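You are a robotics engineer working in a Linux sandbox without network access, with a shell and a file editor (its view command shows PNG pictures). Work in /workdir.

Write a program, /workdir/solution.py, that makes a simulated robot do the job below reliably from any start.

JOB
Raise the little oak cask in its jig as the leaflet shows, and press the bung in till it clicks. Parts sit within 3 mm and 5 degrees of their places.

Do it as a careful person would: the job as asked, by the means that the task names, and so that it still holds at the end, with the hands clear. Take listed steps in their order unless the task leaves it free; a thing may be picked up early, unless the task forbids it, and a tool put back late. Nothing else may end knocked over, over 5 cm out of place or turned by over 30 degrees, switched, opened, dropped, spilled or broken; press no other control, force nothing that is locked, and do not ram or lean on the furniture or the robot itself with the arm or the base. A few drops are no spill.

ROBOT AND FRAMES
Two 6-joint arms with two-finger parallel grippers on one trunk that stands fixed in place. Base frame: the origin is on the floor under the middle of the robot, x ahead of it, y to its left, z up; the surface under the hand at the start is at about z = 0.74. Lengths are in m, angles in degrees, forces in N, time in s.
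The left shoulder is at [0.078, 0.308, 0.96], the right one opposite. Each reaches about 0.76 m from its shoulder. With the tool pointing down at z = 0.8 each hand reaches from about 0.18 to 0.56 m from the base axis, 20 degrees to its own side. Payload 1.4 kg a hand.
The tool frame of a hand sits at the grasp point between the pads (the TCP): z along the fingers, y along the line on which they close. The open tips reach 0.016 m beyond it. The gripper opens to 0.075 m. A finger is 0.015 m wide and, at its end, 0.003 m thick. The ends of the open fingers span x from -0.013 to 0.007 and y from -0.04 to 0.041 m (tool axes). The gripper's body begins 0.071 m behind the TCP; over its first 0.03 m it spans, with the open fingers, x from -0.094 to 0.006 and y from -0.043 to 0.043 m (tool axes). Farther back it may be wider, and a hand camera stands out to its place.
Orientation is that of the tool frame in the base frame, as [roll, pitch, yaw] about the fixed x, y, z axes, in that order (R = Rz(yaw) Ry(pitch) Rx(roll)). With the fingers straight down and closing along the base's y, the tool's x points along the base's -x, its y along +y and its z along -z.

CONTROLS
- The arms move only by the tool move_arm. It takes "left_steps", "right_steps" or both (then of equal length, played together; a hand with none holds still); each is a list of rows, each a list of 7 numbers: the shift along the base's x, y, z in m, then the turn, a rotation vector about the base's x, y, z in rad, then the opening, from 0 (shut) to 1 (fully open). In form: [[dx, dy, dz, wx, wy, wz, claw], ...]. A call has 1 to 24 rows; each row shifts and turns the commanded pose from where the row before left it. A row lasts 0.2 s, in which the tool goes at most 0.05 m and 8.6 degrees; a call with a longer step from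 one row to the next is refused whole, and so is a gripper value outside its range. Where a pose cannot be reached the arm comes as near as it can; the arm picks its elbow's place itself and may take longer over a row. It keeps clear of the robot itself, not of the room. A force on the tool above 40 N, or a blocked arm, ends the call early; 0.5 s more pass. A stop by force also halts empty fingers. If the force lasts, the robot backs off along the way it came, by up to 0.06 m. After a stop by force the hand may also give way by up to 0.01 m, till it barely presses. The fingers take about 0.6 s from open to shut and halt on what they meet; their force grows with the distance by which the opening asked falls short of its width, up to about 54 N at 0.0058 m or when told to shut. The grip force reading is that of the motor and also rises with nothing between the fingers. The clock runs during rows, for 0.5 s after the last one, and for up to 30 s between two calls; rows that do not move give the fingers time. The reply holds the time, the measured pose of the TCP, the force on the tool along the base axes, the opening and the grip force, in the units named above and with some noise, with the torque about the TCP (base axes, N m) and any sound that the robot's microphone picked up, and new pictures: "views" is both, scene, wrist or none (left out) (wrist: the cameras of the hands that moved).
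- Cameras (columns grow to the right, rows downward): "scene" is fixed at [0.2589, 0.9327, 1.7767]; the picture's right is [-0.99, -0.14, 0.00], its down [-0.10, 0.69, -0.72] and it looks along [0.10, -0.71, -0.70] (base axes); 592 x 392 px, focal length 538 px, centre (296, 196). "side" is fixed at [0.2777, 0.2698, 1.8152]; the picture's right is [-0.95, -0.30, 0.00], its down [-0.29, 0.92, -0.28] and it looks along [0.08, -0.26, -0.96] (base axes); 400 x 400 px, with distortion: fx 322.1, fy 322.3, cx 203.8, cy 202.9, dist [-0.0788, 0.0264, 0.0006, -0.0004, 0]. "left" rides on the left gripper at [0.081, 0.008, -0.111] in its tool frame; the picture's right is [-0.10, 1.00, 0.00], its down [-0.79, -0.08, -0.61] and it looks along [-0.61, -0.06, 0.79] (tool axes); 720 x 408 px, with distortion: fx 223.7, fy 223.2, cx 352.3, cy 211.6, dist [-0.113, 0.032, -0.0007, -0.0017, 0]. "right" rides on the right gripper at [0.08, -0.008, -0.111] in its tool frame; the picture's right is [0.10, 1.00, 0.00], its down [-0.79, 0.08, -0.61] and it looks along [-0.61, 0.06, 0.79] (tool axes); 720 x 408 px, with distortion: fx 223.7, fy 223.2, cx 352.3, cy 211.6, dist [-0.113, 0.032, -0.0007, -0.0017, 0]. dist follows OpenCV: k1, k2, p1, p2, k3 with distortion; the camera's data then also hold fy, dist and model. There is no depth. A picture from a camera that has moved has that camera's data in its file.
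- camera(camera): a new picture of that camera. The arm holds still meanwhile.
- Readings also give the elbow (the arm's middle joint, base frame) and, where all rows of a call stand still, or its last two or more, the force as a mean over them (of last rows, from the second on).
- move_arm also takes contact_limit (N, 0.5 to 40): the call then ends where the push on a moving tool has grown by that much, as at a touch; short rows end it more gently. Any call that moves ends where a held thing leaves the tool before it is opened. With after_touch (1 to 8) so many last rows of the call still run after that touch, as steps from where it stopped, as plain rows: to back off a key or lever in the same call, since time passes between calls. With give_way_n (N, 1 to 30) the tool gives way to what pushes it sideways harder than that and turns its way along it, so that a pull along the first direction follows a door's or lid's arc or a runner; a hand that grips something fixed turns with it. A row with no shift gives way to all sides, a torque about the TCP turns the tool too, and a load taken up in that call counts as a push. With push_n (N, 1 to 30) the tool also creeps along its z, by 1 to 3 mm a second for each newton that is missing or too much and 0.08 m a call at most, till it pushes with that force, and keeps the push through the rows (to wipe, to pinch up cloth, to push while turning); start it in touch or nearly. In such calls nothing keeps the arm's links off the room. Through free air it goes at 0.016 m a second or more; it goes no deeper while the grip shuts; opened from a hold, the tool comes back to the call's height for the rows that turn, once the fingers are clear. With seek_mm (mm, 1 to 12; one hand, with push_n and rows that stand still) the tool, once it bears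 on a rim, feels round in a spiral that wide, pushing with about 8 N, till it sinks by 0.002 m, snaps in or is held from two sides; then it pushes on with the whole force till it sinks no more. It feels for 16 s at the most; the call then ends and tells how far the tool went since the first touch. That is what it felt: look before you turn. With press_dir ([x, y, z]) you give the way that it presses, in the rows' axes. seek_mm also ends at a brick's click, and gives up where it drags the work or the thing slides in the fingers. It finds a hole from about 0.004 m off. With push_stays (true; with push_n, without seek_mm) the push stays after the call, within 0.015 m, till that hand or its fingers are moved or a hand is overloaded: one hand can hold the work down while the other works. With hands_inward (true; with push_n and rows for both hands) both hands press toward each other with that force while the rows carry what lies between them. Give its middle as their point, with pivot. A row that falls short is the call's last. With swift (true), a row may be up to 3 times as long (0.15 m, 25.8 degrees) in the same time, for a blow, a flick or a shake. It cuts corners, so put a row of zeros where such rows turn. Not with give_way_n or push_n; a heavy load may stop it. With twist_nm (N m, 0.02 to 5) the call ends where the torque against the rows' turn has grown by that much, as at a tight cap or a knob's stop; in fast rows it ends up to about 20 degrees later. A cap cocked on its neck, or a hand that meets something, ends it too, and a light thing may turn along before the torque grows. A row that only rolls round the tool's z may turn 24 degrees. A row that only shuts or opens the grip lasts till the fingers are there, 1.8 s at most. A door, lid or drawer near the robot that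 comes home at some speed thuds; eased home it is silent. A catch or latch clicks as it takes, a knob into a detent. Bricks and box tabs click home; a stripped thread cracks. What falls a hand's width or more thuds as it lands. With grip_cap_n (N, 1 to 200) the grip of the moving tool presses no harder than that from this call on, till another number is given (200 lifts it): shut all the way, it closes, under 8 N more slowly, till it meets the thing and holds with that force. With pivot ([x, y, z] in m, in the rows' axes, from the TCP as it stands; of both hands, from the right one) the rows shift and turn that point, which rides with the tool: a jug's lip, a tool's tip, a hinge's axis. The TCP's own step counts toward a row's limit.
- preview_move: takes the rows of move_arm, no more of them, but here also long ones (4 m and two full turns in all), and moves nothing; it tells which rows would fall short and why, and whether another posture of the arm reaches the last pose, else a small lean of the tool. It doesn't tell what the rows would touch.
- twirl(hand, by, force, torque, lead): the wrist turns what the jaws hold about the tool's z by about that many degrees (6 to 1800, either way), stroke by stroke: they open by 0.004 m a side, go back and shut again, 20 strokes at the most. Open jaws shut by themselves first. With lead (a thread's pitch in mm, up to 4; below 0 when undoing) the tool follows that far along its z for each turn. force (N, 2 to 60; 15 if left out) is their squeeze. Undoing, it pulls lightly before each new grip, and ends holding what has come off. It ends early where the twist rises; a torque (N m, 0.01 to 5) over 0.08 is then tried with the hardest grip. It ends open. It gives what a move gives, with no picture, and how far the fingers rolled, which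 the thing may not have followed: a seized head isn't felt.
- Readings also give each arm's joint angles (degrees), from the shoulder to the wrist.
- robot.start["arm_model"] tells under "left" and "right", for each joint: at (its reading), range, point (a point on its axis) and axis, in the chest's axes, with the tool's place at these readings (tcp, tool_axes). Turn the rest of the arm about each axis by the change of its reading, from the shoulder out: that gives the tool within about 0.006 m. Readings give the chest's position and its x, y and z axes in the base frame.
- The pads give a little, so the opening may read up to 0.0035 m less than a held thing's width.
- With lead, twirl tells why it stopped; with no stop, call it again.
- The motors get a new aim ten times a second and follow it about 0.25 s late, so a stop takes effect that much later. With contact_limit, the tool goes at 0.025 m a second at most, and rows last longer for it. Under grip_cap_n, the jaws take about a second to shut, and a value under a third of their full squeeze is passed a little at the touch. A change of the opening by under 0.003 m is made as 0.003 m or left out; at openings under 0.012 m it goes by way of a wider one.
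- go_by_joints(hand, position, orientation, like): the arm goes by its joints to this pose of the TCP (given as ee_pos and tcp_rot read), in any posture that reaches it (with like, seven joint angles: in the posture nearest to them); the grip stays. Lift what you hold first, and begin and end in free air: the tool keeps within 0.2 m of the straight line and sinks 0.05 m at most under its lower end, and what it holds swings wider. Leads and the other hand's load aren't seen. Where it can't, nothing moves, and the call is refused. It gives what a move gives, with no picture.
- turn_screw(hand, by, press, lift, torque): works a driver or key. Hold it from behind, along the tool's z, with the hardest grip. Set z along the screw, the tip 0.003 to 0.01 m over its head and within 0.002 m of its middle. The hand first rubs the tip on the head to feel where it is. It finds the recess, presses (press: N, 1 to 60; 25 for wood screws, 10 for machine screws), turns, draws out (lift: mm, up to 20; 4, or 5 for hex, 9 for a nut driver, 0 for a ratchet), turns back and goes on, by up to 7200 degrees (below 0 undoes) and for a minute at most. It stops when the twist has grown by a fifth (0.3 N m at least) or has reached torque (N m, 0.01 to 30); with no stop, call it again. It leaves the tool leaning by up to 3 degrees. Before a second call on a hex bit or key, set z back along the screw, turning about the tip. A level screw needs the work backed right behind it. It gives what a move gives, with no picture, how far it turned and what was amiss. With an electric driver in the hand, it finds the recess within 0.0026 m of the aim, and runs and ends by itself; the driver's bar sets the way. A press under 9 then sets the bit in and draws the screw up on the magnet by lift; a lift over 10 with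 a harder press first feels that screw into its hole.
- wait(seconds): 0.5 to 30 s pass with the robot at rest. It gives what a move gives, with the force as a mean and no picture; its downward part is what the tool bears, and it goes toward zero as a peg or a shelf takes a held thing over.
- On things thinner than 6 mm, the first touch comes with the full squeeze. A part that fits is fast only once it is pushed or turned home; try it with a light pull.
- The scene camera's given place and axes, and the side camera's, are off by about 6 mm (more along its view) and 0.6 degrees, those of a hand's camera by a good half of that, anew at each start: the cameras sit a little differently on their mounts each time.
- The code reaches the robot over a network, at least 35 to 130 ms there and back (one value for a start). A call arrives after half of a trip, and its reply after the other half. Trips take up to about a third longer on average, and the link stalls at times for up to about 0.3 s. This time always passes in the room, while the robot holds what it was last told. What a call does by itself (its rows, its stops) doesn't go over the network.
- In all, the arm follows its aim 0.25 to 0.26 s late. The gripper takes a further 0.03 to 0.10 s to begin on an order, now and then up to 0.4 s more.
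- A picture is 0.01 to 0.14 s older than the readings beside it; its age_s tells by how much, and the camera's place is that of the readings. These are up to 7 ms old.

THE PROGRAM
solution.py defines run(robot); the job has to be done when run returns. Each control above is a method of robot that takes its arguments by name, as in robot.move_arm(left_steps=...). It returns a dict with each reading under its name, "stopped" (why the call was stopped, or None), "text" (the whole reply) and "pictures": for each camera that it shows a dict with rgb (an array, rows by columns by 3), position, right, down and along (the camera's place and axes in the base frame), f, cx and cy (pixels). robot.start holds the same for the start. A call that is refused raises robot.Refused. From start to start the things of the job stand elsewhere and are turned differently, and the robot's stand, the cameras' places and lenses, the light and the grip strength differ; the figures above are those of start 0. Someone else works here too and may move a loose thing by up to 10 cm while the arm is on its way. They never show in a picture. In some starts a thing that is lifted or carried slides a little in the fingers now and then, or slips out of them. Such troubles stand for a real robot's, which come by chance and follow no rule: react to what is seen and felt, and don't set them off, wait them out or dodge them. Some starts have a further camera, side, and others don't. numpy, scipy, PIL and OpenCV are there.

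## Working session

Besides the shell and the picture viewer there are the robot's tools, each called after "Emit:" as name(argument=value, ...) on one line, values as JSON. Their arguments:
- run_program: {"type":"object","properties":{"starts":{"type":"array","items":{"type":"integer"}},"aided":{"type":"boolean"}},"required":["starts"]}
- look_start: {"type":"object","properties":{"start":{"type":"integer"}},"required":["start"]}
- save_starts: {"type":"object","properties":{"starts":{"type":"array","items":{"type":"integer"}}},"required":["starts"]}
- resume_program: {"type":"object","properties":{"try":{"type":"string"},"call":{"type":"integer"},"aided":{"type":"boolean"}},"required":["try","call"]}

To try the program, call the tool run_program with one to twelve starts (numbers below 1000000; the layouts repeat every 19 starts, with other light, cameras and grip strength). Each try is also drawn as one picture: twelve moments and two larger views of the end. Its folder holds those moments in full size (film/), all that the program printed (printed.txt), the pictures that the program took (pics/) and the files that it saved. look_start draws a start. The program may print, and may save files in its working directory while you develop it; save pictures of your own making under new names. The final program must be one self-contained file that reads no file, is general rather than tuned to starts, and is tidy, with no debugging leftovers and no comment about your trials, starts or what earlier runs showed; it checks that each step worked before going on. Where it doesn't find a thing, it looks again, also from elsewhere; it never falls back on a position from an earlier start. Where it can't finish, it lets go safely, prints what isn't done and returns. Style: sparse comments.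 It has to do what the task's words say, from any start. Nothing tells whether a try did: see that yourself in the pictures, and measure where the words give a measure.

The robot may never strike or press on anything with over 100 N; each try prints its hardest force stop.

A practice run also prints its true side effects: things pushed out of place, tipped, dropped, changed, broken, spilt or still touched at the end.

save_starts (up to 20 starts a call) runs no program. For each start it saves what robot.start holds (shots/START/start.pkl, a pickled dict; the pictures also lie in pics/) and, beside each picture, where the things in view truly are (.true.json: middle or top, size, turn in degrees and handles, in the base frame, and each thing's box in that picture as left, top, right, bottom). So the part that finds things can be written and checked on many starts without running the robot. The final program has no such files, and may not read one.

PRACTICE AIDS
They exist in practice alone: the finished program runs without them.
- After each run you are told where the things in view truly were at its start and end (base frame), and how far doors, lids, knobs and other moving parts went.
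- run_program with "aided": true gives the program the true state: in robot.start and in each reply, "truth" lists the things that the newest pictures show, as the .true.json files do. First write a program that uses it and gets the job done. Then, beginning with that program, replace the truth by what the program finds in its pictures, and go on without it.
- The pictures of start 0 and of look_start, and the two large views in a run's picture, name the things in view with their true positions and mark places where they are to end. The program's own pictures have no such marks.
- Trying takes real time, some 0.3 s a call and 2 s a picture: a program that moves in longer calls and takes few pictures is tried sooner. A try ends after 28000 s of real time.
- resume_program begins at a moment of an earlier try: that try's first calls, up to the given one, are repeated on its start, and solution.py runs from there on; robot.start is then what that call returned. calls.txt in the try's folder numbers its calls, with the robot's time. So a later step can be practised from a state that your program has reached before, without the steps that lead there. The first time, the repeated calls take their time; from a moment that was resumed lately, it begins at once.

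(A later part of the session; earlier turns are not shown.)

```bash
cd /workdir; cat src/f_track.py src/g_hand.py src/h_room.py
```

```text
def at_origin(p):
    """Turns a shift and turn about the point p into the same motion about the origin."""
    A = np.eye(6)
    A[:3, 3:] = np.cross(p, np.eye(3)).T
    return A


def both(R):
    return np.kron(np.eye(2), R)


class Filter:
    """Everything that is estimated, as one vector with its covariance."""

    def __init__(self):
        self.x, self.P = np.zeros(0), np.zeros((0, 0))

    def add(self, sigma):
        n, k = len(self.x), len(sigma)
        self.x, self.P = np.pad(self.x, (0, k)), np.pad(self.P, (0, k))
        self.reset(slice(n, n + k), sigma)
        return slice(n, n + k)

    def reset(self, at, sigma, follows=0):
        """Begins some values anew; their errors may follow those of the others."""
        A = np.eye(len(self.x))
        A[at] = follows
        self.x[at], self.P = 0, A @ self.P @ A.T
        self.loosen(at, sigma)

    def loosen(self, at, sigma):
        self.P[at, at] += np.diag(np.square(sigma))

    def fade(self, at, keep, sigma):
        self.x[at] *= keep
        self.P[at] *= keep[:, None]
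        self.P[:, at] *= keep
        self.loosen(at, sigma * np.sqrt(1 - keep ** 2))


class Thing:
    """A part or fixture. Its pose is kept in the frame of what carries it: a hand, the jig or else the room."""

    def __init__(self, est, kind, T, sigma):
        self.est, self.kind, self.mesh = est, kind, MESH[kind]
        self.rest, self.carrier, self.play, self.at = T, None, None, est.add(sigma)
        self.seen, self.shown = 0.0, 0

    @property
    def held(self):
        return isinstance(self.carrier, Arm)

    @property
    def frame(self):
        return self.carrier.T if self.carrier else np.eye(4)

    @property
    def local(self):
        return nudge(self.rest, self.est.x[self.at])

    @property
    def T(self):
        return self.frame @ self.local

    def put(self, T, sigma, carrier=None, follows=None):
        """Sets the pose; its error may follow the motion of something in the room."""
        A = 0 if follows is None else inv(at_origin(T[:3, 3])) @ follows
        self.carrier, self.play = carrier, None
        self.rest = inv(self.frame) @ T
        self.est.reset(self.at, sigma, A)

    def seat(self, T, play, carrier):
        """Takes it to lie in a seat, which it can leave only by the given play."""
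        self.put(T, play, carrier)
        self.play = play

    def shake(self, sigma):
        """Allows for its having moved: about its origin, or while it is held about the pads and the tool's axes."""
        B = at_origin(-self.local[:3, 3] * self.held) * sigma
        self.est.P[self.at, self.at] += B @ B.T

    def stir(self):
        """Allows for what it may have done between two pictures."""
        if self.play is not None:
            self.est.fade(self.at, np.full(6, 0.9), self.play)
        else:
            self.shake(spread(0.15, 0.3) if self.held else spread([0.4, 0.4, 0.1], 0.3))

    def motion(self):
        J = self.carrier.motion() if self.carrier else np.zeros((6, len(self.est.x)))
        J[:, self.at] = at_origin(self.T[:3, 3]) @ both(self.frame[:3, :3])
        return J


class Fingers:
    kind = 'fingers'

    def __init__(self, hand):
        self.mesh, self.T, self.motion = hand_mesh(hand.width), hand.tool(), hand.motion


def pixel_gradient(lens, camera, points, T):
    """How far each edge point moves along its normal for a small motion of its body."""
    X = apply(T, points['X'])
    P = apply(inv(camera), X)
    uv = lens.pixels(P)
    G = np.stack([((lens.pixels(P + 1e-6 * e) - uv) * points['normal']).sum(1) for e in camera[:3, :3]], 1) / 1e-6
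    return np.c_[G, np.cross(X, G)], ((uv - points['uv']) * points['normal']).sum(1)


def suit(tone, uv, normal, step, beside):
    return likeness(sample(tone, uv + beside * normal) - sample(tone, uv - beside * normal), step).mean(-1)


def hunt(picture, camera, mesh, start, half, step=0.003, few=50):
    """The best shift of a mesh on a level plane, up to half each way, and how well it suits the picture there."""
    points = Scene(picture.lens, camera, [(mesh, start)]).outline(0)
    if len(points['X']) < 12:
        return 0.0, start
    points = select(points, np.linspace(0, len(points['X']) - 1, few).astype(int))
    span = np.arange(-half, half + step / 2, step)
    shifts = box(span, span, [0])
    X = apply(inv(camera) @ start, points['X']) + (shifts @ camera[:3, :3])[:, None]
    merit = suit(picture.tone, picture.lens.pixels(X.astype('f4')), points['normal'], points['step'], 2)
    return merit.max(), pose(shifts[merit.argmax()]) @ start


def search(est, hand, picture, things, others=()):
    """Moves the estimate, as far as the first thing's place is in doubt, to where the edges suit the picture best."""
    camera, rng = hand.camera(), np.random.default_rng(0)
    scene = Scene(picture.lens, camera, [(b.mesh, b.T) for b in list(things) + list(others)])
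    motions = [thing.motion() - hand.camera_motion() for thing in things]
    w, U = np.linalg.eigh(motions[0] @ est.P @ motions[0].T)
    basis = est.P @ motions[0].T @ U / np.sqrt(w + 1e-12)
    found = []
    for i, (thing, J) in enumerate(zip(things, motions)):
        points = scene.outline(i, 4.0)
        X = apply(thing.T, points['X'])
        shifts = [J[:3] @ b + np.cross(J[3:] @ b, X) for b in basis.T]
        found.append((apply(inv(camera), X), np.stack(shifts, 1) @ camera[:3, :3], points['normal'], points['step']))
    X, shifts, normal, step = map(np.concatenate, zip(*found))
    if len(X) < 10:
        return 0.0
    tries, width = np.zeros((1, 6)), 1.3
    for count, beside, few in ((3000, 4, 120), (1200, 3, 200), (600, 2, 300), (300, 1.5, 300)):
        k = slice(None, None, len(X) // few + 1)
        tries = np.r_[tries, tries[rng.integers(len(tries), size=count)] + width * rng.normal(size=(count, 6))]
        uv = picture.lens.pixels(X[k] + np.tensordot(tries, shifts[k], (1, 1)))
        tone = cv2.GaussianBlur(picture.tone, (0, 0), beside / 3)
        merit = suit(tone, uv, normal[k], step[k], beside) - 0.002 * (tries ** 2).sum(1)
        tries, width = tries[np.argsort(-merit)[:count // 60]], width * 0.35
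    est.x = est.x + basis @ tries[0]
    return merit.max()


def align(est, hand, picture, things, others=(), rough=False):
    """Corrects the estimate so that the things' edges lie on the picture's; the others only hide them."""
    x0, P = est.x.copy(), est.P
    if rough:
        search(est, hand, picture, things, others)
    for limit in (7, 4, 2.5, 2):
        bodies = list(things) + list(others)
        camera = hand.camera()
        scene = Scene(picture.lens, camera, [(b.mesh, b.T) for b in bodies])
        found, widest = [], 0
        for i, thing in enumerate(things):
            points = scene.outline(i)
            thing.points, thing.shown, thing.seen = points, len(points['X']), 0.0
            if thing.shown > 5:
                J = thing.motion() - hand.camera_motion()
                G = pixel_gradient(picture.lens, camera, points, thing.T)[0]
                doubt = np.sqrt(np.percentile(np.einsum('ni,ij,nj->n', G, J @ P @ J.T, G), 80))
                reach = min(limit, 2 + 2.5 * doubt)
                offset, suits = picture.edges(points, reach)
                thing.seen = np.average(np.minimum(2 * suits, 1) * (np.abs(offset) < 1.3), weights=points['border'] + 0.1)
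                found.append((thing, J, G, offset, suits * np.where(points['lone'], 1, 0.3), reach))
        step, total = np.zeros(len(x0)), np.zeros_like(P)
        for scale in (0.7, 0.4, 0.3):
            total, pull = np.zeros_like(P), np.zeros(len(x0))
            for thing, J, G, offset, weight, reach in found:
                w = weight / (1 + ((offset - G @ (J @ step)) / (scale * reach)) ** 2) ** 2 / (0.5 + 0.15 * reach) ** 2
                A = at_origin(thing.T[:3, 3]) * spread(0.12, 0.1)
                H = G.T @ (G * w[:, None])
                soften = inv(np.eye(6) + H @ A @ A.T)
                total += J.T @ soften @ H @ J
                pull += J.T @ soften @ G.T @ (w * offset)
            step = np.linalg.solve(np.eye(len(x0)) + P @ total, P @ pull + x0 - est.x)
        est.x = est.x + step
    after = np.linalg.solve(np.eye(len(x0)) + P @ total, P)
    est.P = (after + after.T) / 2
SAG = np.array([0, 0.04, 0, 0.22, 0.18, 0])
LONGEST_TAP = np.array([1, 0.8, 0.9, 1, 1.2, 1.5])
STIFFNESS, LONGEST_LEAD = np.radians([80, 80, 80, 10, 10, 10]), 10.5
SLOP = np.array([0.09, 0.07, 0.07, 0.1, 0.08, 0.1])


class Hand(Arm):
    """An arm whose true place is learnt from its camera: joint offsets, sag, its stand and the camera's seat."""

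    def __init__(self, robot, name, est):
        super().__init__(robot, name)
        self.est, self.held = est, None
        self.mount = inv(self.aim) @ camera_pose(robot.start['pictures'][name])
        self.offset, self.sag, self.slop, self.stand, self.tip, self.seat = (est.add(np.array(sigma)) for sigma in (
            [0.6, 0.9, 0.6, 3, 1.5, 3], [0, 0.04, 0.06, 0.15, 0.12, 0], SLOP,
            spread([13, 4, 5], [0.3, 0.8, 0]), spread(1, 0), spread(2.6, 0.3)))
        cube = apply(self.mount, box((-0.012, 0.012), (-0.012, 0.012), (-0.024, 0)))
        self.body = BODY + [Solid(cube)]

    def read(self, reply):
        before = self.motor
        super().read(reply)
        moved = np.maximum(np.abs(self.motor - before) - 0.1, 0)
        self.est.fade(self.slop, np.exp(-moved / 15 - moved.sum() / 60 - 0.01), SLOP)

    def errors(self):
        """What is to be added to the joint angles, and the poses that go before and after the chain."""
        x, foot = self.est.x, pose(self.chain.point[0])
        angles = x[self.offset] + x[self.slop] + (SAG + x[self.sag]) * self.torque(self.q)
        return angles, foot @ twist(x[self.stand]) @ inv(foot), twist(x[self.tip])

    def tool(self, q=None):
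        angles, before, after = self.errors()
        return before @ self.chain.fk((self.q if q is None else q) + angles) @ after

    T = property(tool)

    def solve(self, T):
        angles, before, after = self.errors()
        return self.chain.ik(inv(before) @ T @ inv(after)) - angles

    def camera(self):
        return self.tool() @ self.mount @ twist(self.est.x[self.seat])

    def motion(self):
        """How the tool moves with each estimated value."""
        J, T = np.zeros((6, len(self.est.x))), self.tool()
        angles, before, _ = self.errors()
        joints = at_origin(before[:3, 3]) @ both(before[:3, :3]) @ self.chain.jacobian(self.q + angles, np.zeros(3))
        J[:, self.offset] = J[:, self.slop] = joints
        J[:, self.sag] = joints * self.torque(self.q)
        J[:, self.stand], J[:, self.tip] = at_origin(self.chain.point[0]), at_origin(T[:3, 3]) @ both(T[:3, :3])
        return J

    def camera_motion(self):
        J, T = self.motion(), self.camera()
        J[:, self.seat] = at_origin(T[:3, 3]) @ both(T[:3, :3])
        return J

    def through(self, *poses, step=0.008, **options):
        """Goes along straight lines from pose to pose, in rows of about that length."""
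        path = []
        for a, b in zip((self.tool(),) + poses, poses):
            v = gap(a, b)
            path += list(self.solve(nudge(a, v * eased(int(max(norm(v[:3]) / step, norm(v[3:]) / 0.04)) + 2)[:, None])))
        if self.chain.margin(np.array(path)).min() < 0.3:
            raise Halted('a pose was out of reach')
        self.follow(path, **options)

    def rise(self, height):
        """Goes straight up, tipping the tool away from the shoulder as far as the arm's reach calls for."""
        side = np.cross(self.T[:3, 3] - self.chain.point[0], (0, 0, 1))
        tools = nudge(raised(self.T, height), np.outer(np.radians(range(0, 25, 2)), np.r_[0, 0, 0, side / norm(side)]))
        q = self.solve(tools)
        self.through(tools[np.argmax((self.chain.margin(q) > 1) & (q[:, 2] > 28))])

    def bear(self, at, force):
        """Presses straight down at a point: the shoulder drives, and the other joints only take their share."""
        angles, before, _ = self.errors()
        lever = np.degrees(-self.chain.jacobian(self.q + angles, apply(inv(before), at))[2])
        lead = self.lead(self.motor, np.eye(6)[1] * (force > 0)) + force * lever / STIFFNESS
        self.send([self.motor + np.clip(lead, -LONGEST_LEAD, LONGEST_LEAD)] * 3)

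    def trim(self, goal, weights, at=np.eye(4), tries=7):
        """Taps the joints till the weighted miss of a frame that rides with the tool is below one.

        Returns the number of taps.
        """
        choices = (np.arange(1, 64)[:, None] >> np.arange(6)) & 1
        for taps in range(tries):
            miss = gap(self.T @ at, goal)
            if norm(miss[:3]) > 0.014 or norm(miss[3:]) > np.radians(4):
                self.through(goal @ inv(at))
                return taps + 1
            miss = weights @ miss
            J = weights @ self.chain.jacobian(self.q, (self.chain.fk(self.q) @ at)[:3, 3])
            A = J * choices[:, None]
            steps = np.linalg.solve(A.transpose(0, 2, 1) @ A + 0.2 * np.eye(6), (miss @ A)[..., None])[..., 0]
            scatter = choices * (SCATTER + 0.15 * np.abs(steps)) * norm(J, axis=0)
            left = norm(miss - steps @ J.T, axis=1)
            cost = np.where(left < 0.75 * norm(miss), left ** 2 + 0.5 * (scatter ** 2).sum(1), np.inf)
            if norm(miss) < 1 or cost.min() == np.inf:
                return taps
            step = steps[cost.argmin()] * choices[cost.argmin()]
            self.tap(step / max(np.abs(step / LONGEST_TAP).max(), 1))
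        return tries


def eased(count):
    t = np.linspace(0, 1, count + 1)[1:]
    return 0.5 * t + 0.5 * t * t * (3 - 2 * t)
class Solid:
    """A convex piece of the hand or of what it holds, in the tool's frame."""

    def __init__(self, points):
        hull = ConvexHull(points)
        self.corners = hull.points[hull.vertices]
        self.planes = np.unique(hull.equations.round(5), axis=0).astype('f4')
        self.middle = self.corners.mean(0)
        self.size = norm(self.corners - self.middle, axis=1).max()

    def distance(self, tools, points, far, floor):
        """How far it is from the floor and from the points at each pose of the tool; below zero it cuts them."""
        out = np.minimum((tools[:, 2, :3] @ self.corners.T).min(1) + tools[:, 2, 3] - floor, far)
        middle = tools[:, :3, :3] @ self.middle + tools[:, :3, 3]
        i, j = np.nonzero(cdist(middle, points) < self.size + far)
        local = np.einsum('nab,na->nb', tools[i, :3, :3], points[j] - tools[i, :3, 3])
        np.minimum.at(out, i, (local @ self.planes[:, :3].T + self.planes[:, 3]).max(1))
        return out


def finger_solids(width, first=0):
    outline = finger_outline(width)
    return [Solid(outline[a:b].reshape(-1, 3) * (1, side, 1)) for a, b in [(0, 3), (2, 4), (3, 5)][first:]
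            for side in (1, -1)]


BODY = [Solid(box(*np.array(spans) * MM)) for spans in [
    ((-94, 13), (-57, 57), (-105, -57)), ((-82, -6), (-40, 40), (-215, -105)), ((-10, 88), (-14, 14), (-127, -111))]]


def crust(things):
    """Points on the things, about 5 mm apart, for the hand to keep clear of."""
    points = np.vstack([apply(t.T, t.mesh.dots) for t in things] + [np.zeros((1, 3))])
    return points[points[:, 2] > TABLE_Z + 0.006]


def clearance(solids, tools, points, far=0.03, floor=TABLE_Z):
    tools = np.reshape(tools, (-1, 4, 4))
    return np.min([s.distance(tools, points, far, floor) for s in solids], 0)


def skeleton(chain, q):
    """Points along the forearm, the hand and its camera."""
    T, joints, _ = chain.frames(q)
    ends = [joints[..., 2, :], joints[..., 3, :]] + [T[..., :3, :3] @ p + T[..., :3, 3] for p in np.array(
        [(-0.044, 0, -0.19), (-0.044, 0, -0.08), (0, 0, -0.02), (0.05, 0, -0.118)])]
    return np.stack([a + (b - a) * t for a, b in zip(ends, ends[1:]) for t in (0.25, 0.5, 0.75, 1)], -2)


def between(a, b, step):
    n = int(np.ceil(np.abs(b - a).max() / step)) + 1
    return a + (b - a) * np.linspace(0, 1, n + 1)[1:, None]
```

```bash
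cd /workdir; cat src/i_bench.py src/j_move.py src/k_grip.py
```

```text
KIT = {'jig': 1, 'rack': 2, 'head': 1, 'bottom': 1, 'small hoop': 2, 'large hoop': 2, 'bung': 1}
LOOSE = ('head', 'bottom', 'small hoop', 'large hoop', 'bung')
YAWS = {'jig': range(-40, 50, 20), 'rack': (-3, 0, 3)}


def rib_turn(picture, camera, T):
    """The turn that lines the bottom up with the way its rib and grain run in the picture."""
    span = np.arange(-27, 28) * MM
    X = box(span, span, [0.026]).reshape(len(span), len(span), 3)
    gx, gy = np.gradient(sample(picture.tone, picture.lens.pixels(apply(inv(camera) @ T, X)))[..., 0])
    return np.angle(((gx + 1j * gy) ** 2)[norm(X[..., :2], axis=2) < 0.027].sum(), deg=True) / 2


def in_sight(picture, camera, thing):
    """Whether the thing lies in the picture and shows a fair part of its outline."""
    inside = picture.lens.inside(picture.lens.pixels(apply(inv(camera) @ thing.T, thing.mesh.dots)), 2)
    alone = Scene(picture.lens, camera, [(thing.mesh, thing.T)]).outline(0)
    return inside.mean() > 0.8 and thing.shown > max(0.4 * len(alone['X']), 10)


class Failed(Exception):
    """The job cannot go on."""


class Setback(Exception):
    """A step has not worked out, but may be tried again."""


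class Bench:
    """Both hands and all things on the table, as far as they are known."""

    def __init__(self, robot):
        self.est, self.things = Filter(), []
        self.left, self.right = Hand(robot, 'left', self.est), Hand(robot, 'right', self.est)
        self.left.mate, self.right.mate = self.right, self.left

    def all(self, kind):
        return [thing for thing in self.things if thing.kind == kind]

    def hiding(self, hand, things=()):
        return [Fingers(hand), Fingers(hand.mate)] + [t for t in self.things if t not in things]

    def look(self, hand, rough=False):
        """Takes a picture and brings everything in it up to date."""
        picture = hand.photo()
        self.update(hand, picture, self.things, rough)
        return picture

    def watch(self, hand, *things):
        """Looks, allowing that these things, and what the hand holds, may have moved."""
        things = [t for t in (hand.held,) + things if t]
        for thing in things:
            thing.stir()
        picture = self.look(hand)
        for thing in things:
            if thing.seen < 0.65 and thing.shown > 15:
                self.regain(hand, picture, thing, spread([3, 0.7, 3], [2, 4, 2]) if thing.held else spread(2, 3))
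        return picture

    def regain(self, hand, picture, thing, sigma):
        """Takes it that a thing has moved by about that much, if this explains the picture better."""
        saved = self.est.x.copy(), self.est.P.copy(), thing.seen, thing.shown
        thing.shake(sigma)
        self.update(hand, picture, [thing], rough=True)
        if thing.seen < max(saved[2] + 0.1, 0.45) or thing.shown < 0.6 * saved[3]:
            self.est.x, self.est.P, thing.seen, thing.shown = saved
        else:
            note('regained', thing.kind, saved[2], thing.seen, (self.est.x - saved[0])[thing.at] / spread(1, 1))

    def update(self, hand, picture, things, rough=False):
        align(self.est, hand, picture, things, self.hiding(hand, things), rough)

    def vacant(self, mesh, T):
        """Whether a thing could lie there, given the others on the table."""
        own = ConvexHull(apply(T, mesh.dots)[:, :2])
        for other in self.things:
            if not other.held:
                inside = (apply(other.T, other.mesh.dots)[:, :2] @ own.equations[:, :2].T + own.equations[:, 2]).max(1)
                if inside.min() < -0.012 or norm((other.T - T)[:2, 3]) < 0.04:
                    return False
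        return True

    def find(self, hand, picture, kind, around, tiles):
        """Looks for a thing of that kind on the table near a place."""
        camera, mesh = hand.camera(), STOCKED if kind == 'rack' else MESH[kind]
        height = TABLE_Z + JIG_HEIGHT * (kind == 'jig')
        offsets = box(*[(np.arange(n) - (n - 1) / 2) * 0.11 for n in tiles], [0])
        found = [hunt(picture, camera, mesh, pose(np.r_[around, height] + offset, turn('z', yaw)), 0.055)
                 for offset in offsets for yaw in YAWS.get(kind, [0])]
        found = [T for merit, T in sorted(found, key=lambda f: -f[0]) if merit > 0.33 and self.vacant(mesh, T)]
        for T in found[:3]:
            yaws = range(-8, 9, 2) if kind in YAWS else [rib_turn(picture, camera, T) if kind == 'bottom' else 0]
            T = max((hunt(picture, camera, mesh, T @ pose(R=turn('z', yaw)), 0.004, 0.001, 200) for yaw in yaws),
                    key=lambda f: f[0])[1]
            options = [('long rack', PITCH / 2), ('long rack', -PITCH / 2), ('short rack', 0)]
            for name, shift in options if kind == 'rack' else [(kind, 0)]:
                saved = self.est.x.copy(), self.est.P.copy()
                new = self.suppose(name, T @ pose((0, shift, 0)))
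                self.update(hand, picture, new + self.things)
                in_view = all(in_sight(picture, hand.camera(), t) for t in new)
                if in_view and min(t.seen for t in new) > (0.45 if kind == 'rack' else 0.6):
                    self.things += new
                    return True
                self.est.x, self.est.P = saved
                if not in_view:
                    break
        return False

    def suppose(self, kind, T):
        things = [Thing(self.est, kind, T, spread([40, 40, 0], [0, 0, 5]))]
        for slot in SLOTS.get(kind, []):
            things.append(Thing(self.est, 'stave', T @ slot, np.zeros(6)))
            things[-1].put(T @ slot, spread([1, 1, 0.2], [0.3, 0.6, 2]), follows=things[0].motion())
        return things

    def missing(self):
        return [kind for kind, count in KIT.items() if sum(kind in t.kind for t in self.things) < count]

    def scan(self, hand, picture, y):
        """Adds the parts of the kit that a picture shows."""
        align(self.est, hand, picture, [Fingers(hand)], rough=True)
        if self.things:
            self.update(hand, picture, self.things, rough=True)
            self.things = [t for t in self.things if t.kind not in LOOSE or t.carrier or t.seen > 0.3
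                           or not in_sight(picture, hand.camera(), t)]
        for kind in self.missing():
            while kind in self.missing() and self.find(hand, picture, kind, (0.47, y), (4, 3)):
                pass
            if not self.things:
                return
ROOM = 0.018


def grasp(top, yaw, lean, depth):
    """Tool pose with the pads centred on the point top and reaching that far below it."""
    outline = finger_outline(0)
    corners = np.r_[outline[2::-1, 0], outline[:3, 1]] @ downward(0, lean).T
    edge = np.vstack([np.linspace(a, b, 30) for a, b in zip(corners, corners[1:])])
    level = edge[:, 2].min() + depth
    touching = edge[edge[:, 2] <= level, 0]
    return pose(top, turn('z', yaw)) @ pose((-(touching.min() + touching.max()) / 2, 0, -level), downward(0, lean))


class Mover(Bench):
    """Plans and makes the moves through free air."""

    def obstacles(self, but=None):
        return crust([t for t in self.things if t is not but and not t.held])

    def strain(self, hand, tools, width, points, tight=0.005):
        """How awkward each tool pose is: near the end of the arm's reach or near things. Infinite if it cannot be."""
        shape, tools = tools.shape[:-2], tools.reshape(-1, 4, 4)
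        q = hand.solve(tools)
        slack = np.nan_to_num([(hand.chain.margin(q) - 2) / 10, (q[:, 2] - 26) / 28, (78 - abs(q[:, 4] - 90)) / 25,
                               q[:, 0] * 0 + 1, q[:, 0] * 0 + 1], nan=-1)
        ok = slack.min(0) > 0
        if ok.any():
            slack[3, ok] = clearance(finger_solids(width), tools[ok], points, tight) / tight
            slack[4, ok] = (clearance(hand.body, tools[ok], points, 0.02) - 0.004) / 0.014
        cost = (np.maximum(1 - slack, 0) ** 2).sum(0) + 0.05 * ((q[:, 4] - 90) ** 2 + 0.3 * q[:, 5] ** 2) / 50 ** 2
        return np.where(slack.min(0) > 0, cost, np.inf).reshape(shape)

    def route(self, hand, goal):
        """Postures to pass through so that the hand and its load keep clear of everything."""
        solids = hand.body + finger_solids(max(hand.width, hand.opening))
        if hand.held:
            solids.append(Solid(apply(hand.held.local, hand.held.mesh.dots)))
        points, other = self.obstacles(), hand.mate
        bones, ends, rng = skeleton(other.chain, other.q), np.array([hand.q, goal]), np.random.default_rng(0)

        def room(path):
            apart = cdist(skeleton(hand.chain, path).reshape(-1, 3), bones).reshape(len(path), -1).min(1)
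            return np.minimum(clearance(solids, hand.tool(path), points, ROOM + 0.002, TABLE_Z + 0.022), apart - 0.11)

        def free(a, b, wanted):
            path = between(a, b, 1.5)
            need = (at_ends - 0.002 + 0.0007 * np.abs(path[:, None] - ends).max(2)).min(1)
            return (room(path) > np.minimum(need, wanted)).all()

        def exits(q, wanted):
            moves = rng.uniform(-1, 1, (300, 6)) * [0.09, 0.08, 0.08, 0.25, 0.25, 0.25] + [-0.06, 0, 0.07, 0, 0, 0]
            tools = nudge(hand.tool(q), moves * rng.uniform(0.15, 1.5, (300, 1)))
            near = hand.solve(tools)
            near = np.r_[[q], near[(hand.chain.margin(near) > 3) & (near[:, 2] > 26) & (tools[:, 0, 3] > 0.24)][:90]]
            return near[room(near) > wanted][:30]

        at_ends = room(ends)
        for wanted in ROOM, 0.7 * ROOM, 0.45 * ROOM:
            if free(*ends, wanted):
                return ends
            nodes = np.vstack([ends] + [exits(q, wanted) for q in ends])
            length, tried = cdist(*[nodes * [2, 2, 1.5, 1, 1, 0.5]] * 2) + 8, np.eye(len(nodes), dtype=bool)
            for _ in range(400):
                way, before = [1], dijkstra(length, indices=0, return_predecessors=True)[1]
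                while way[0] > 0:
                    way.insert(0, before[way[0]])
                if way[0] < 0:
                    break
                for a, b in zip(way, way[1:]):
                    if not (tried[a, b] or free(nodes[a], nodes[b], wanted)):
                        length[a, b] = length[b, a] = np.inf
                        break
                    tried[a, b] = True
                else:
                    return nodes[way]
        raise Halted('no clear way')

    def travel(self, hand, T, **options):
        goal = hand.solve(T)
        if hand.chain.margin(goal) < 1:
            raise Halted('a pose was out of reach')
        way, path = self.route(hand, goal), []
        for a, b in zip(way, way[1:]):
            if np.abs(b - a).max() > 0:
                length = norm(np.diff(hand.tool(between(a, b, 3))[:, :3, 3], axis=0), axis=1).sum()
                path += list(a + (b - a) * eased(int(max(length / 0.028, np.abs(b - a).max() / 5.5)) + 3)[:, None])
        if path:
            hand.follow(path, **options)

    def park(self, hand):
        shoulder = hand.chain.point[0]
        T = pose(shoulder + (0.25, 0.4 * shoulder[1], 0.1), downward(60 * shoulder[1], 12))
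        if norm(gap(hand.tool(), T)[:3]) > 0.05:
            self.travel(hand, T, rest=0)

    def view(self, hand, at, distance, heading=0, elevation=60):
        """Goes to where the hand's camera has a clear sight of a point, from about that direction."""
        options = box(range(-90, 91, 10), range(35, 86, 5), (12, 20, 28), np.array([0.85, 1, 1.15]) * distance)
        tools = np.array([pose(at - d * downward(h, 90 - e)[:, 2], downward(h, 90 - e - up)) for h, e, up, d in options])
        tools = tools @ pose(-hand.mount[:3, 3])
        wanted = (((options - (heading, elevation, 20, distance)) / (60, 25, 25, 0.4 * distance)) ** 2).sum(1)
        cost = wanted + self.strain(hand, tools, OPEN, self.obstacles(), 0.025)
        self.travel(hand, tools[cost.argmin()])

    def inspect(self, hand, x, y, distance, turn_by, elevation):
        self.view(hand, np.array([x, y, TABLE_Z]), distance, turn_by + 90 * (y - hand.chain.point[0, 1]), elevation)
        self.scan(hand, hand.photo(), y)

    def survey(self, thorough=True):
        """Looks the table over till the whole kit is found, from other sides where the first looks do not do."""
        for hand in self.left, self.right:
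            self.park(hand)
        for turn_by, elevation, x in (0, 62, 0.45), (20, 72, 0.5), (-20, 60, 0.4), (0, 80, 0.58):
            for hand, places in (self.right, (-0.06, -0.26, -0.44)), (self.left, (0.02, 0.18, 0.33)):
                for y in places:
                    if thorough or self.missing():
                        self.inspect(hand, x, y, 0.42, turn_by, elevation)
                self.park(hand)
            thorough = False
        if self.missing():
            raise Failed('could not find: ' + ', '.join(self.missing()))

    def seek(self, hand, thing):
        """Finds a thing again that is no longer where it was."""
        if thing.kind == 'stave':
            self.view(hand, thing.T[:3, 3] + (0, 0, 0.06), 0.3, 0, 50)
            self.watch(hand, thing)
            if thing.seen < 0.6:
                raise Failed('a stave has got away')
            return
        self.things.remove(thing)
        for turn_by, elevation in (0, 68), (25, 60), (-25, 75):
            if self.missing():
                self.inspect(hand, *thing.T[:2, 3], 0.36, turn_by, elevation)
        if self.missing():
            self.survey(False)
class Ways:
    """Ways out of a seat: for each, a few poses of the thing from seated to free, and its drawback."""

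    def __init__(self, poses, drawback=0):
        self.poses, self.drawback = np.array(poses), np.zeros(len(poses)) + drawback


def level_ways(yaws, *heights):
    return Ways([[pose((0, 0, h * MM), turn('z', yaw)) for h in heights] for yaw in yaws])


def within(T, shift_mm, turn_deg):
    """Weights that make a miss of the given size along the axes of T count as one."""
    return both(T[:3, :3].T) / spread(shift_mm, turn_deg)[:, None]


def offset(seat, T):
    """Shift in mm and turn in degrees of a pose against its seat, along the seat's axes."""
    return gap(np.eye(4), inv(seat) @ T) / spread(1, 1)


def slant(seat, T):
    return np.degrees(np.arccos(min(seat[:3, 2] @ T[:3, 2], 1)))


def footing(thing):
    """The pose that a thing has in the fingers; they draw a stave upright that leans in its rack."""
    T = thing.T
    lean = offset(pose(R=turn('z', bearing(T))), T)[4]
    return T @ pose(R=turn('y', -lean)) if thing.kind == 'stave' and 2 < abs(lean) < 15 else T


class Hold:
    """How a kind of thing is held: the possible tool poses on it, the opening to come with, and the squeeze."""

    def __init__(self, grips, drawback, opening, width, force, leeway=2):
        self.grips, self.drawback = np.array(grips), np.array(drawback)
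        self.opening, self.width, self.force, self.leeway = opening * MM, width * MM, force, leeway


class Handler(Mover):
    """Takes things up, sets them down and presses on them."""

    def effort(self, hand, seat, ways, grips, opening, points):
        """For each grip, the strain of the best of the ways, and which way that is."""
        cost = self.strain(hand, (seat @ ways.poses)[:, :, None] @ grips, opening, points).max(1)
        cost += ways.drawback[:, None]
        return cost.min(0), cost.argmin(0)

    def settle(self, hand, goal, tolerance, things, rounds=3):
        """Looks and trims till the held thing, or else the tool, is at goal()."""
        for turns in range(rounds + 1):
            self.watch(hand, *things)
            if turns == rounds or not hand.trim(goal(), tolerance, hand.held.local if hand.held else np.eye(4)):
                return

    def lower(self, hand, goal, stairs, things=()):
        """Brings the held thing down to goal(stair) stair by stair, setting it right on each."""
        thing = hand.held
        for stair, tolerance, rounds in stairs:
            if norm(gap(thing.T, goal(stair))[:3]) > 0.014:
                hand.through(goal(stair) @ inv(thing.local))
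            self.settle(hand, lambda: goal(stair), within(goal(stair), tolerance, [1.3, 1.3, 2]), things, rounds)
            note('stair', stair, offset(goal(stair), thing.T), thing.seen)
            self.make_sure(hand)

    def take(self, hand, thing, way, grip, hold):
        """Grips a thing and lifts it along a way."""
        hand.opening = min(hold.opening + 2 * norm(((footing(thing) - thing.T) @ grip)[:3, 3]), OPEN)
        self.travel(hand, footing(thing) @ way[2] @ grip)
        self.watch(hand, thing)
        for T, tolerance, rounds in (way[1], [4, 4, 6], 1), (way[0], [1.8, 1.8, hold.leeway], 3):
            if thing.seen < 0.4:
                hand.through(footing(thing) @ way[2] @ grip)
                self.seek(hand, thing)
                raise Setback('it has been moved')
            hand.through(footing(thing) @ T @ grip)
            self.settle(hand, lambda: footing(thing) @ T @ grip, within(thing.T, tolerance, 2.5), [thing], rounds)
        home = thing.home = footing(thing)
        miss = offset(hand.T, home @ way[0] @ grip) * [1, 0, 1, 0, 1, 0]
        if norm(miss[:3]) > 2 + hold.leeway:
            hand.through(home @ way[2] @ grip)
            raise Setback('the fingers do not get to their place')
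        hand.relax()
        hand.held, hand.hold, hand.lost = thing, hold, False
        hand.fingers(0, grip_cap_n=hold.force)
        hand.fingers(0)
        note('grip', thing.kind, miss, hand.width)
        thing.put(hand.T @ twist(miss * spread(1, 1)) @ inv(grip), np.zeros(6), hand)
        thing.shake(spread([1.5, 0.7, 1], [1.5, 1.5, 2]))
        if not self.grips(hand):
            raise Setback('the fingers have missed it')
        for _ in range(3):
            hand.through(home @ way[1] @ inv(thing.local))
            self.check(hand)
            firm = offset(thing.T, hand.T)[2] - grip[2, 3] / MM < 1.5 + hold.leeway
            if firm and offset(home @ way[1], thing.T)[2] > -12:
                hand.through(home @ way[2] @ inv(thing.local))
                return
            note('jam', firm, offset(home @ way[1], thing.T))
            hand.through(home @ way[0] @ inv(thing.local))
            if not firm:
                break
        self.release(hand, spread(2, 2))
        hand.through(home @ way[2] @ grip)
        raise Setback('it is jammed, or barely in the fingers')

    def check(self, hand):
        thing = hand.held
        thing.shake(spread(0.5, 1))
        self.watch(hand)
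        note('held', thing.kind, thing.seen, thing.shown, hand.width, gap(np.eye(4), inv(thing.local)) / spread(1, 1))
        self.make_sure(hand)

    def grips(self, hand):
        return not hand.lost and abs(hand.width - hand.hold.width) < 0.0035

    def holds(self, hand):
        return self.grips(hand) and hand.held.seen > 0.35

    def make_sure(self, hand):
        if not self.holds(hand):
            raise Setback('it is not in the fingers as it should be')

    def release(self, hand, sigma):
        thing = hand.held
        hand.relax()
        hand.fingers(hand.hold.opening)
        hand.held = None
        thing.put(thing.T, sigma, follows=thing.motion())

    def touch(self, spot, yaws, things):
        """Sets the shut fingertips just above a spot, given by spot(), and returns the hand."""
        tips = np.array([grasp(np.zeros(3), yaw, lean, 0) for yaw, lean in box(yaws, range(15, 51, 5))])
        ways, hands = level_ways([0], 5, 30), [self.left, self.right]
        cost = np.array([self.effort(h, pose(spot()), ways, tips, 0, self.obstacles())[0] for h in hands])
        if cost.min() == np.inf:
            raise Failed('a part that has to be pressed is out of reach')
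        hand, tip = hands[cost.min(1).argmin()], tips[cost.min(0).argmin()]
        note('touch', hand.name, cost.min(), np.degrees(np.arccos(-tip[2, 2])))
        self.park(hand.mate)
        hand.fingers(0, grip_cap_n=54)
        self.travel(hand, raised(pose(spot()), 0.025) @ tip)
        self.watch(hand, *things)
        hand.through(raised(pose(spot()), 0.006) @ tip)
        self.settle(hand, lambda: raised(pose(spot()), 0.003) @ tip, within(np.eye(4), [1, 1, 2.5], 4), things, 2)
        return hand
```

```bash
cd /workdir; cat src/l_job.py
```

```text
AROUND = range(0, 360, 10)
ORDER = [20, 60, 340, 300, 260, 100, 220, 140, 180]
# Height of each part's seat above the jig's floor, in mm.
SEATS = {'foot hoop': 0, 'bottom': -4, 'waist hoop': 36, 'chest hoop': 90, 'top hoop': 124, 'head': 132}
# Radius and height of the rim on which a part may be pressed, and how far above its seat it may hang.
RIMS = {'foot hoop': (53, 16, 12), 'bottom': (0, 34, 6), 'waist hoop': (58, 14, 10), 'chest hoop': (58, 14, 50),
        'top hoop': (53.5, 16, 16), 'head': (16, 29, 8)}
STAIRS = {'foot hoop': [(48, [2, 2, 5], 1), (17, [1, 1, 3], 2)], 'bottom': [(14, [1.5, 1.5, 3], 1)],
          'waist hoop': [(15, [1, 1, 3], 2)]}
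FLAT_PLAY, STAVE_PLAY = spread([0.9, 0.9, 0.1], [0.1, 0.1, 1.5]), spread([1, 1, 0.1], [1, 1, 2])


def pinch(radius, height, depth, leeway=2):
    options = box((90, -90), range(10, 51, 5))
    return Hold([grasp((radius * MM, 0, height * MM), side, lean, depth * MM) for side, lean in options],
                0.1 * ((options[:, 1] - 25) / 20) ** 2, 20, 1.2, 54, leeway)


def across(top, depth, opening, width, force, leans, sides=(90, -90), spare=20):
    options = box(sides, leans)
    return Hold([grasp(np.array(top) * MM, side, lean, depth * MM) for side, lean in options],
                0.1 * ((options[:, 1] - 25) / spare) ** 2, opening, width, force)


STAVE = across((-0.6, 0, 140), 13, 28, 8.7, 35, range(20, 55, 3))
PARTS = {
    'foot hoop': ('small hoop', pinch(53, 16, 11)),
    'bottom': ('bottom', across((0, 0, 34), 11, 75, 63, 30, range(10, 51, 5), (0, 180))),
    'waist hoop': ('large hoop', pinch(58, 14, 9.5)),
    'chest hoop': ('large hoop', pinch(58, 14, 6, 1)),
    'top hoop': ('small hoop', pinch(53, 16, 6, 1)),
    'head': ('head', across((0, 0, 29), 11, 60, 39.3, 30, range(15, 46, 5))),
    'bung': ('bung', across((0, 0, 28), 12, 50, 26.4, 15, range(26, 35, 2), spare=1.8)),
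}


def about(point_mm, R):
    return pose(np.array(point_mm) * MM, R) @ pose(-np.array(point_mm) * MM)


def rack_ways():
    """A stave jams if its top is pulled aside before it has risen; the pads alone may be askew."""
    tilts = {(-1.5, -1, 0): 0, (-1.2, 1, 6): 0.2}
    options = list(product(tilts, (0, 3, 6, 9)))
    return Ways([[pose((0, 0, h * MM), turn('y', tilt)) @ about((0, 0, 134), turn('y', askew))
                  for h, tilt in zip((0, 22, 55), row)] for row, askew in options],
                [tilts[row] + (askew / 7) ** 2 for row, askew in options])


def in_ring(out, along, up, roll=0, tilt=0):
    """A stave's pose against its slot, in mm and degrees."""
    swing = pose((-RING, 0, 0), turn('z', np.degrees(along * MM / RING)))
    return swing @ pose((RING + out * MM, 0, up * MM), turn('xy', (-roll, tilt)))


def neighbours(azimuth):
    """Whether the slots on either side are filled before this one."""
    return [(azimuth + step) % 360 in ORDER[:ORDER.index(azimuth)] for step in (-40, 40)]


def slot_ways(azimuth):
    """Ways into a slot of the ring, keeping away from the neighbours that stand by then."""
    right, left = neighbours(azimuth)
    away, last = right - left, right and left
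    sides = [-1, 0, 1] if not (right or left) else sorted({0, away})
    rolls = sorted({(s * a + 0.4 * away, s * b) for s in sides for a, b in ((0, 0), (0, 7), (2, 10), (4, 14), (6, 16))})
    tilts = [(0.3, 3), (0.3, 7)] if last else [(0, 0), (0, 6), (-1.5, -4)] + [(-3, -9)] * (not away)
    poses, drawback = [], []
    for (roll, high_roll), (tilt, high_tilt) in product(rolls, tilts):
        roll -= away * 0.36 * min(tilt, 0)
        poses.append([in_ring(0, 0, 5, roll, tilt),
                      in_ring(1 if last else -1, 3 * away, 24, roll + 0.15 * (high_roll - roll), tilt + last),
                      in_ring(4 if last else -2, 9 * away, 62, high_roll, high_tilt)])
        drawback.append((roll / 6) ** 2 + (tilt / 4) ** 2 + (abs(high_roll) + abs(high_tilt)) / 150)
    return Ways(poses, drawback)


class Cooper(Handler):
    def __init__(self, robot):
        super().__init__(robot)
        self.fitted = {}

    @property
    def ring(self):
        return {azimuth: self.fitted[azimuth] for azimuth in ORDER if azimuth in self.fitted}

    @property
    def jig(self):
        return self.all('jig')[0]

    def spare(self, kind):
        return [thing for thing in self.all(kind) if not thing.carrier]

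    def seat(self, name):
        """Where a part belongs; a stave's name is its bearing in the ring."""
        if name in ORDER:
            return self.jig.T @ pose(polar(RING, name), turn('z', name))
        if name == 'bung':
            return self.fitted['head'].T @ pose((0, 0, 0.015))
        return self.jig.T @ pose((0, 0, SEATS[name] * MM))

    def fetch(self, things, hold, ways_out, seat, ways_in, bias=lambda thing: 0):
        """Chooses a thing, a hand and a grip that suit both the taking and the placing, and takes the thing up."""
        plans = []
        for hand in self.left, self.right:
            if hand.held:
                return hand
        for hand in self.left, self.right:
            placing = self.effort(hand, seat, ways_in, hold.grips, hold.opening, self.obstacles())[0] + hold.drawback
            grips = hold.grips[np.isfinite(placing)]
            for thing in things if len(grips) else []:
                taking, ways = self.effort(hand, footing(thing), ways_out, grips, hold.opening, self.obstacles(thing))
                cost = taking + placing[np.isfinite(placing)] + bias(thing)
                plans.append((cost.min(), hand, thing, ways_out.poses[ways[cost.argmin()]], grips[cost.argmin()]))
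        cost, hand, thing, way, grip = min(plans, key=lambda plan: plan[0], default=[np.inf] * 5)
        if cost == np.inf:
            raise Failed('no way to take a part to its place')
        note('plan', cost, hand.name, thing.kind, thing.T[:2, 3] * 1000, 'lean', np.degrees(np.arccos(-grip[2, 2])), offset(np.eye(4), way[0])[3:])
        self.park(hand.mate)
        self.take(hand, thing, way, grip, hold)
        return hand

    def bring(self, hand, seat, ways):
        """Carries the held thing to the mouth of the best way into its seat, and returns that way."""
        thing, hold, way = hand.held, hand.hold, None
        for _ in range(3):
            cost, best = self.effort(hand, seat(), ways, inv(thing.local)[None], hold.opening, self.obstacles())
            if way is not None and cost > 0.7 * self.effort(
                    hand, seat(), Ways([way]), inv(thing.local)[None], hold.opening, self.obstacles())[0] - 0.3:
                break
            way = ways.poses[best[0]]
            note('way', cost, *[offset(np.eye(4), T)[3:] for T in way], hand.solve(seat() @ way @ inv(thing.local))[:, 2])
            self.travel(hand, seat() @ way[-1] @ inv(thing.local))
            self.check(hand)
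        return way

    def carry(self, name, lowest, highest):
        """Takes a round part and holds it above its seat. Returns the hand and the turn that the part is to have."""
        (kind, hold), yaws = PARTS[name], (0, 180) if name == 'bottom' else AROUND
        ways = level_ways(yaws, lowest, (lowest + highest) / 2, highest)
        hand = self.fetch(self.spare(kind), hold, level_ways(yaws, 0, 18, 45), self.seat(name), ways,
                          lambda thing: name in ('foot hoop', 'waist hoop') and thing.T[1, 3] < 0)
        return hand, pose(R=self.bring(hand, lambda: self.seat(name), ways)[0, :3, :3])

    def let_go(self, hand, name, seat, play, rise, things=()):
        """Lets the held part fall into its seat and looks at it there."""
        thing = hand.held
        self.release(hand, play)
        thing.seat(seat, play, self.jig)
        self.fitted[name] = thing
        hand.rise(rise)
        self.watch(hand, thing, *things)
        note('let go', thing.kind, thing.seen, thing.shown, offset(seat, thing.T))

    def lay(self, name):
        """Lays a hoop or the bottom in the jig."""
        stairs = STAIRS[name] + [(3, [0.6, 0.6, 2.5], 2)]
        hand, yaw = self.carry(name, 2, stairs[0][0] + 20)
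        self.lower(hand, lambda up: self.seat(name) @ raised(yaw, up * MM), stairs)
        self.let_go(hand, name, self.seat(name) @ yaw, FLAT_PLAY, 0.035 + stairs[0][0] * MM / 2)

    def sits(self, name):
        thing, seat = self.fitted[name], self.seat(name)
        miss = offset(seat, thing.T)
        return thing.seen > 0.45 and norm(miss[:2]) < 3 and abs(miss[2]) < 1.6 and slant(seat, thing.T) < 2

    def prospects(self, azimuth):
        """For each spare stave, how hard the later slots are to fill with the others."""
        staves, later = self.spare('stave'), ORDER[ORDER.index(azimuth) + 1:]
        cost, points = np.full((len(later), len(staves)), 3.0), crust([self.jig])
        for hand in self.left, self.right:
            taking = np.array([self.effort(hand, footing(t), rack_ways(), STAVE.grips, 0.02, points)[0] for t in staves])
            for row, slot in zip(cost, later):
                placing = self.effort(hand, self.seat(slot), slot_ways(slot), STAVE.grips, 0.02, points)[0]
                row[:] = np.minimum(row, (taking + placing).min(1))
        others = (np.delete(cost, k, 1) for k in range(len(staves)))
        return {t: rest[linear_sum_assignment(rest)].sum() for t, rest in zip(staves, others)}

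    def stand(self, azimuth):
        def seat():
            return self.seat(azimuth)

        def groove():
            hoop, bottom = (offset(seat(), t.T)[0] + RING / MM for t in floor)
            return seat() @ in_ring(min((hoop + bottom) / 2 + 0.2, hoop + 0.5), -0.2 * wrap(azimuth) / 40, 0)

        floor = [self.fitted[name] for name in ('foot hoop', 'bottom')]
        near = [t for name, t in self.fitted.items() if name in PARTS or abs(wrap(name - azimuth)) == 40]
        ways, away = slot_ways(azimuth), -np.diff(np.array(neighbours(azimuth), int))[0]
        prospects = {} if self.left.held or self.right.held else self.prospects(azimuth)
        hand = self.fetch(self.spare('stave'), STAVE, rack_ways(), seat(), ways, prospects.get)
        thing = hand.held
        way = self.bring(hand, seat, ways)
        hand.through(groove() @ way[1] @ inv(thing.local))
        self.lower(hand, lambda up: groove() @ in_ring(0, 0.8 * away * (up > 10), up - 5) @ way[0],
                   [(21, [0.7, 1, 2.5], 3), (13, [1, 1.3, 2.5], 1), (6, [1.2, 1, 3], 1)], near)
        note('floor', offset(seat(), groove())[:2], *[offset(self.jig.T, t.T)[:3] for t in floor])
        miss = offset(seat(), thing.T)
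        if miss[2] > 13 or norm(miss[:2]) > 5:
            raise Setback('the stave does not go into the groove')
        self.let_go(hand, azimuth, groove(), STAVE_PLAY, 0.022, near)
        if thing.seen < 0.4 or abs(offset(seat(), thing.T)[2]) > 10:
            raise Failed('a stave does not stand in its place')

    def girth(self, height, radius):
        """Points on the outside of the staves at that height, in the jig's frame."""
        arc = np.array([polar(radius, a) + (0, 0, height) for a in (-13, 13)]) * MM - (RING, 0, 0)
        return np.vstack([apply(inv(self.jig.T) @ self.ring[a].T, arc) for a in sorted(self.ring)]) * (1, 1, 0)

    def crown(self, height=140, radius=51):
        """Level pose on the staves' tops, in the middle of the smallest circle round them at that height, and its radius."""
        middles = box(np.arange(-4, 4.1, 0.1), np.arange(-4, 4.1, 0.1), [0]) * MM
        radii = cdist(middles, self.girth(height, radius)) / MM
        best = np.exp((radii - radius) / 0.7).sum(1).argmin()
        return self.jig.T @ pose(middles[best] + (0, 0, STAVE_HEIGHT)), radii[best].max()

    def leans(self, tag):
        note('leans', tag, norm(self.girth(140, 51), axis=1).reshape(-1, 2).mean(1) / MM - 51, offset(self.jig.T, self.crown()[0])[:2],
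             self.crown()[1], self.crown(124, 53.4)[1], np.array([self.ring[a].seen for a in sorted(self.ring)]))

    def hoop(self, name):
        """Slips a hoop over the staves' tops, its far side first, and lets it fall onto its ledge."""
        def goal(stair):
            out, up, tilt = stair
            return self.crown()[0] @ yaw @ pose((out * MM, 0, up * MM)) @ about((55, 0, 0), turn('y', -tilt))

        staves = list(self.ring.values())
        hand, yaw = self.carry(name, 137 - SEATS[name], 165 - SEATS[name])
        for _ in range(2):
            self.watch(hand, *staves)
        self.leans('before')
        if name == 'chest hoop':
            self.lower(hand, goal, [((0, 5, 0), [1, 1, 2.5], 2), ((0, -5, 0), [1, 1, 1.5], 2)], staves)
            self.leans('around')
            for _ in range(5):
                if self.crown(124, 53.4)[1] < 55.8:
                    break
                points = self.girth(140, 51).reshape(-1, 2, 3).mean(1)
                worst = points[norm(points, axis=1).argmax()]
                aside = self.jig.T @ pose(-worst / norm(worst) * 0.0055 + (0, 0, STAVE_HEIGHT - 0.005)) @ yaw
                self.lower(hand, lambda _: aside, [(0, [1, 1, 1.5], 1)], staves)
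                self.leans('pushed')
            self.lower(hand, goal, [((0.8, -6, 0), [0.8, 0.8, 1.5], 2)], staves)
        else:
            self.lower(hand, goal, [((-1.5, 9, 3), [0.8, 0.7, 2], 2), ((-1.5, 2.5, 3), [0.8, 0.6, 1.3], 2),
                                    ((1.5, 2, 3), [0.8, 0.6, 1.3], 2), ((0.8, -4, 1.5), [0.8, 0.8, 1.5], 2),
                                    ((0.3, -7, 0.5), [1, 1, 1.5], 1)], staves)
        self.leans('last')
        self.let_go(hand, name, self.seat(name) @ yaw, FLAT_PLAY, 0.03, staves)

    def examine(self, thing, name):
        """Looks at a part from farther off, and finds out how it lies if it is not in its seat."""
        seat = self.seat(name)
        hand = min(self.left, self.right, key=lambda h: norm((h.T - seat)[:3, 3]))
        at = seat[:3, 3] + (0, 0, 0.09 if name in ORDER else 0.02)
        self.view(hand, at, 0.17, 90 * (seat[1, 3] - hand.chain.point[0, 1]), 45)
        picture = self.watch(hand, thing, *self.ring.values())
        if thing.seen < 0.65 and name in RIMS:
            room = RIMS[name][2] / 2
            thing.put(seat @ pose((0, 0, room * MM), thing.local[:3, :3]), spread([1.5, 1.5, 0.7 * room], [4, 4, 0]), self.jig)
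            self.update(hand, picture, [thing], rough=True)
        note('examined', name, thing.seen, thing.shown, offset(seat, thing.T)[:3], slant(seat, thing.T))

    def bed(self, name):
        """Makes sure that a part sits. One that hangs askew is pressed at its highest point, stroking outwards."""
        def spot():
            return thing.T[:3, 3] + thing.T[:3, 2] * height * MM + out * radius * MM

        thing, (radius, height, _) = self.fitted[name], RIMS[name]
        if thing.seen > 0.75 and self.sits(name):
            return
        for _ in range(4):
            self.examine(thing, name)
            if self.sits(name):
                thing.seat(thing.T, FLAT_PLAY, self.jig)
                return
            out = np.array([0, 0, 1]) - thing.T[:3, 2] * thing.T[2, 2]
            out /= norm(out)
            side = np.degrees(np.arctan2(out[1], out[0]))
            hand = self.touch(spot, side + np.array([-120, -90, -60, 60, 90, 120]), [thing])
            hand.through(raised(hand.T, -0.01), pose(polar(0.004 * ('hoop' in name), side)) @ raised(hand.T, -0.018))
            hand.rise(0.045)
        raise Failed(f'the {name} does not sit in its place')

    def close(self, name):
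        """Lays the head in the cask's mouth."""
        hand, yaw = self.carry(name, 2, 32)
        self.lower(hand, lambda up: self.crown()[0] @ raised(yaw, (up - 8) * MM),
                   [(13, [1, 1, 2.5], 2), (4, [1, 1, 2], 1)], [*self.ring.values(), self.fitted['top hoop']])
        self.let_go(hand, name, self.crown()[0] @ raised(yaw, -0.008), FLAT_PLAY, 0.03)

    def press(self, hand, forces):
        """Presses the held bung down harder and harder till it clicks, and eases off again."""
        with suppress(Halted):
            for force in forces:
                if not hand.clicked():
                    hand.bear(apply(hand.held.T, (0, 0, 0.022)), force)
                    note('press', force, hand.reply[hand.name + '_ft_force'], hand.T[:3, 3] * 1000, hand.motor, hand.heard)
        hand.bear(apply(hand.held.T, (0, 0, 0.022)), 0)

    def stop(self, name):
        """Feels the bung into its hole and presses it home, holding it upright all the while."""
        def above(up):
            return self.seat(name) @ yaw @ pose((across_mm * MM, along_mm * MM, up * MM))

        def height():
            self.watch(hand, head)
            self.make_sure(hand)
            note('bung', offset(above(0), bung.T), bung.seen, head.seen, offset(self.seat('head'), head.T)[:3])
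            return offset(above(0), bung.T)[2]

        head = self.fitted['head']
        hand, yaw = self.carry(name, 6, 32)
        bung, hand.heard = hand.held, ''
        for across_mm, along_mm in (0, 0), (0, 1.8), (0, -1.8), (1.8, 0), (-1.8, 0), (0, 3.5), (0, -3.5):
            self.lower(hand, above, [(22, [2, 2, 3], 1), (16, [1, 1, 2], 2)], [head])
            self.press(hand, (2, 4, 6, 8))
            if height() < 10:
                for grip in 35, 45, 54:
                    hand.fingers(0, grip_cap_n=grip)
                    self.press(hand, range(6, 31, 2))
                    if hand.clicked():
                        self.let_go(hand, name, self.seat(name) @ yaw, FLAT_PLAY, 0.03, [head])
                        return
                    hand.through(above(height()) @ inv(bung.local))
                hand.fingers(0, grip_cap_n=hand.hold.force)
            hand.through(above(22) @ inv(bung.local))
        raise Setback('the bung does not go in')

    def landed(self, thing, name):
        """Whether a part that has slipped out above its seat has fallen into it."""
        seat = self.seat(name)
        if norm((thing.T - seat)[:2, 3]) > 0.025:
            return False
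        if name not in ORDER:
            seat = seat @ pose((0, 0, 0.006 * (name == 'bung')), turn('z', bearing(inv(seat) @ thing.T)))
        thing.seat(seat, STAVE_PLAY if name in ORDER else FLAT_PLAY, self.jig)
        self.examine(thing, name)
        if thing.seen > 0.5 and name == 'bung':
            thing.put(thing.T, spread(1, 3), follows=thing.motion())
        elif thing.seen > 0.5:
            self.fitted[name] = thing
        return thing.seen > 0.5

    def recover(self, name):
        """After a setback, lifts what a hand still holds, and finds again what it has lost."""
        for hand in self.left, self.right:
            thing = hand.held
            if thing and self.holds(hand):
                hand.rise(0.03)
            elif thing:
                self.release(hand, spread(5, 5))
                note('dropped', thing.kind, thing.T[:3, 3] * 1000, thing.home[:3, 3] * 1000)
                hand.rise(0.04)
                if not self.landed(thing, name):
                    thing.put(thing.home, spread([3, 3, 0.2], [2, 3, 4]))
                    self.seek(hand, thing)

    def attempt(self, step, name):
        for tries in range(10):
            try:
                if tries:
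                    self.recover(name)
                if name not in self.fitted or step == self.bed:
                    step(name)
                return
            except (Halted, Setback) as trouble:
                note('setback', str(trouble))
        raise Failed('too many setbacks')

    def steps(self):
        yield self.survey, ()
        for name in STAIRS:
            yield self.attempt, (self.lay, name)
            yield self.attempt, (self.bed, name)
        for azimuth in ORDER:
            yield self.attempt, (self.stand, azimuth)
        for step, name in (self.hoop, 'chest hoop'), (self.hoop, 'top hoop'), (self.close, 'head'):
            yield self.attempt, (step, name)
            yield self.attempt, (self.bed, name)
        yield self.attempt, (self.stop, 'bung')
        yield self.park, (self.right,)
        yield self.park, (self.left,)
```

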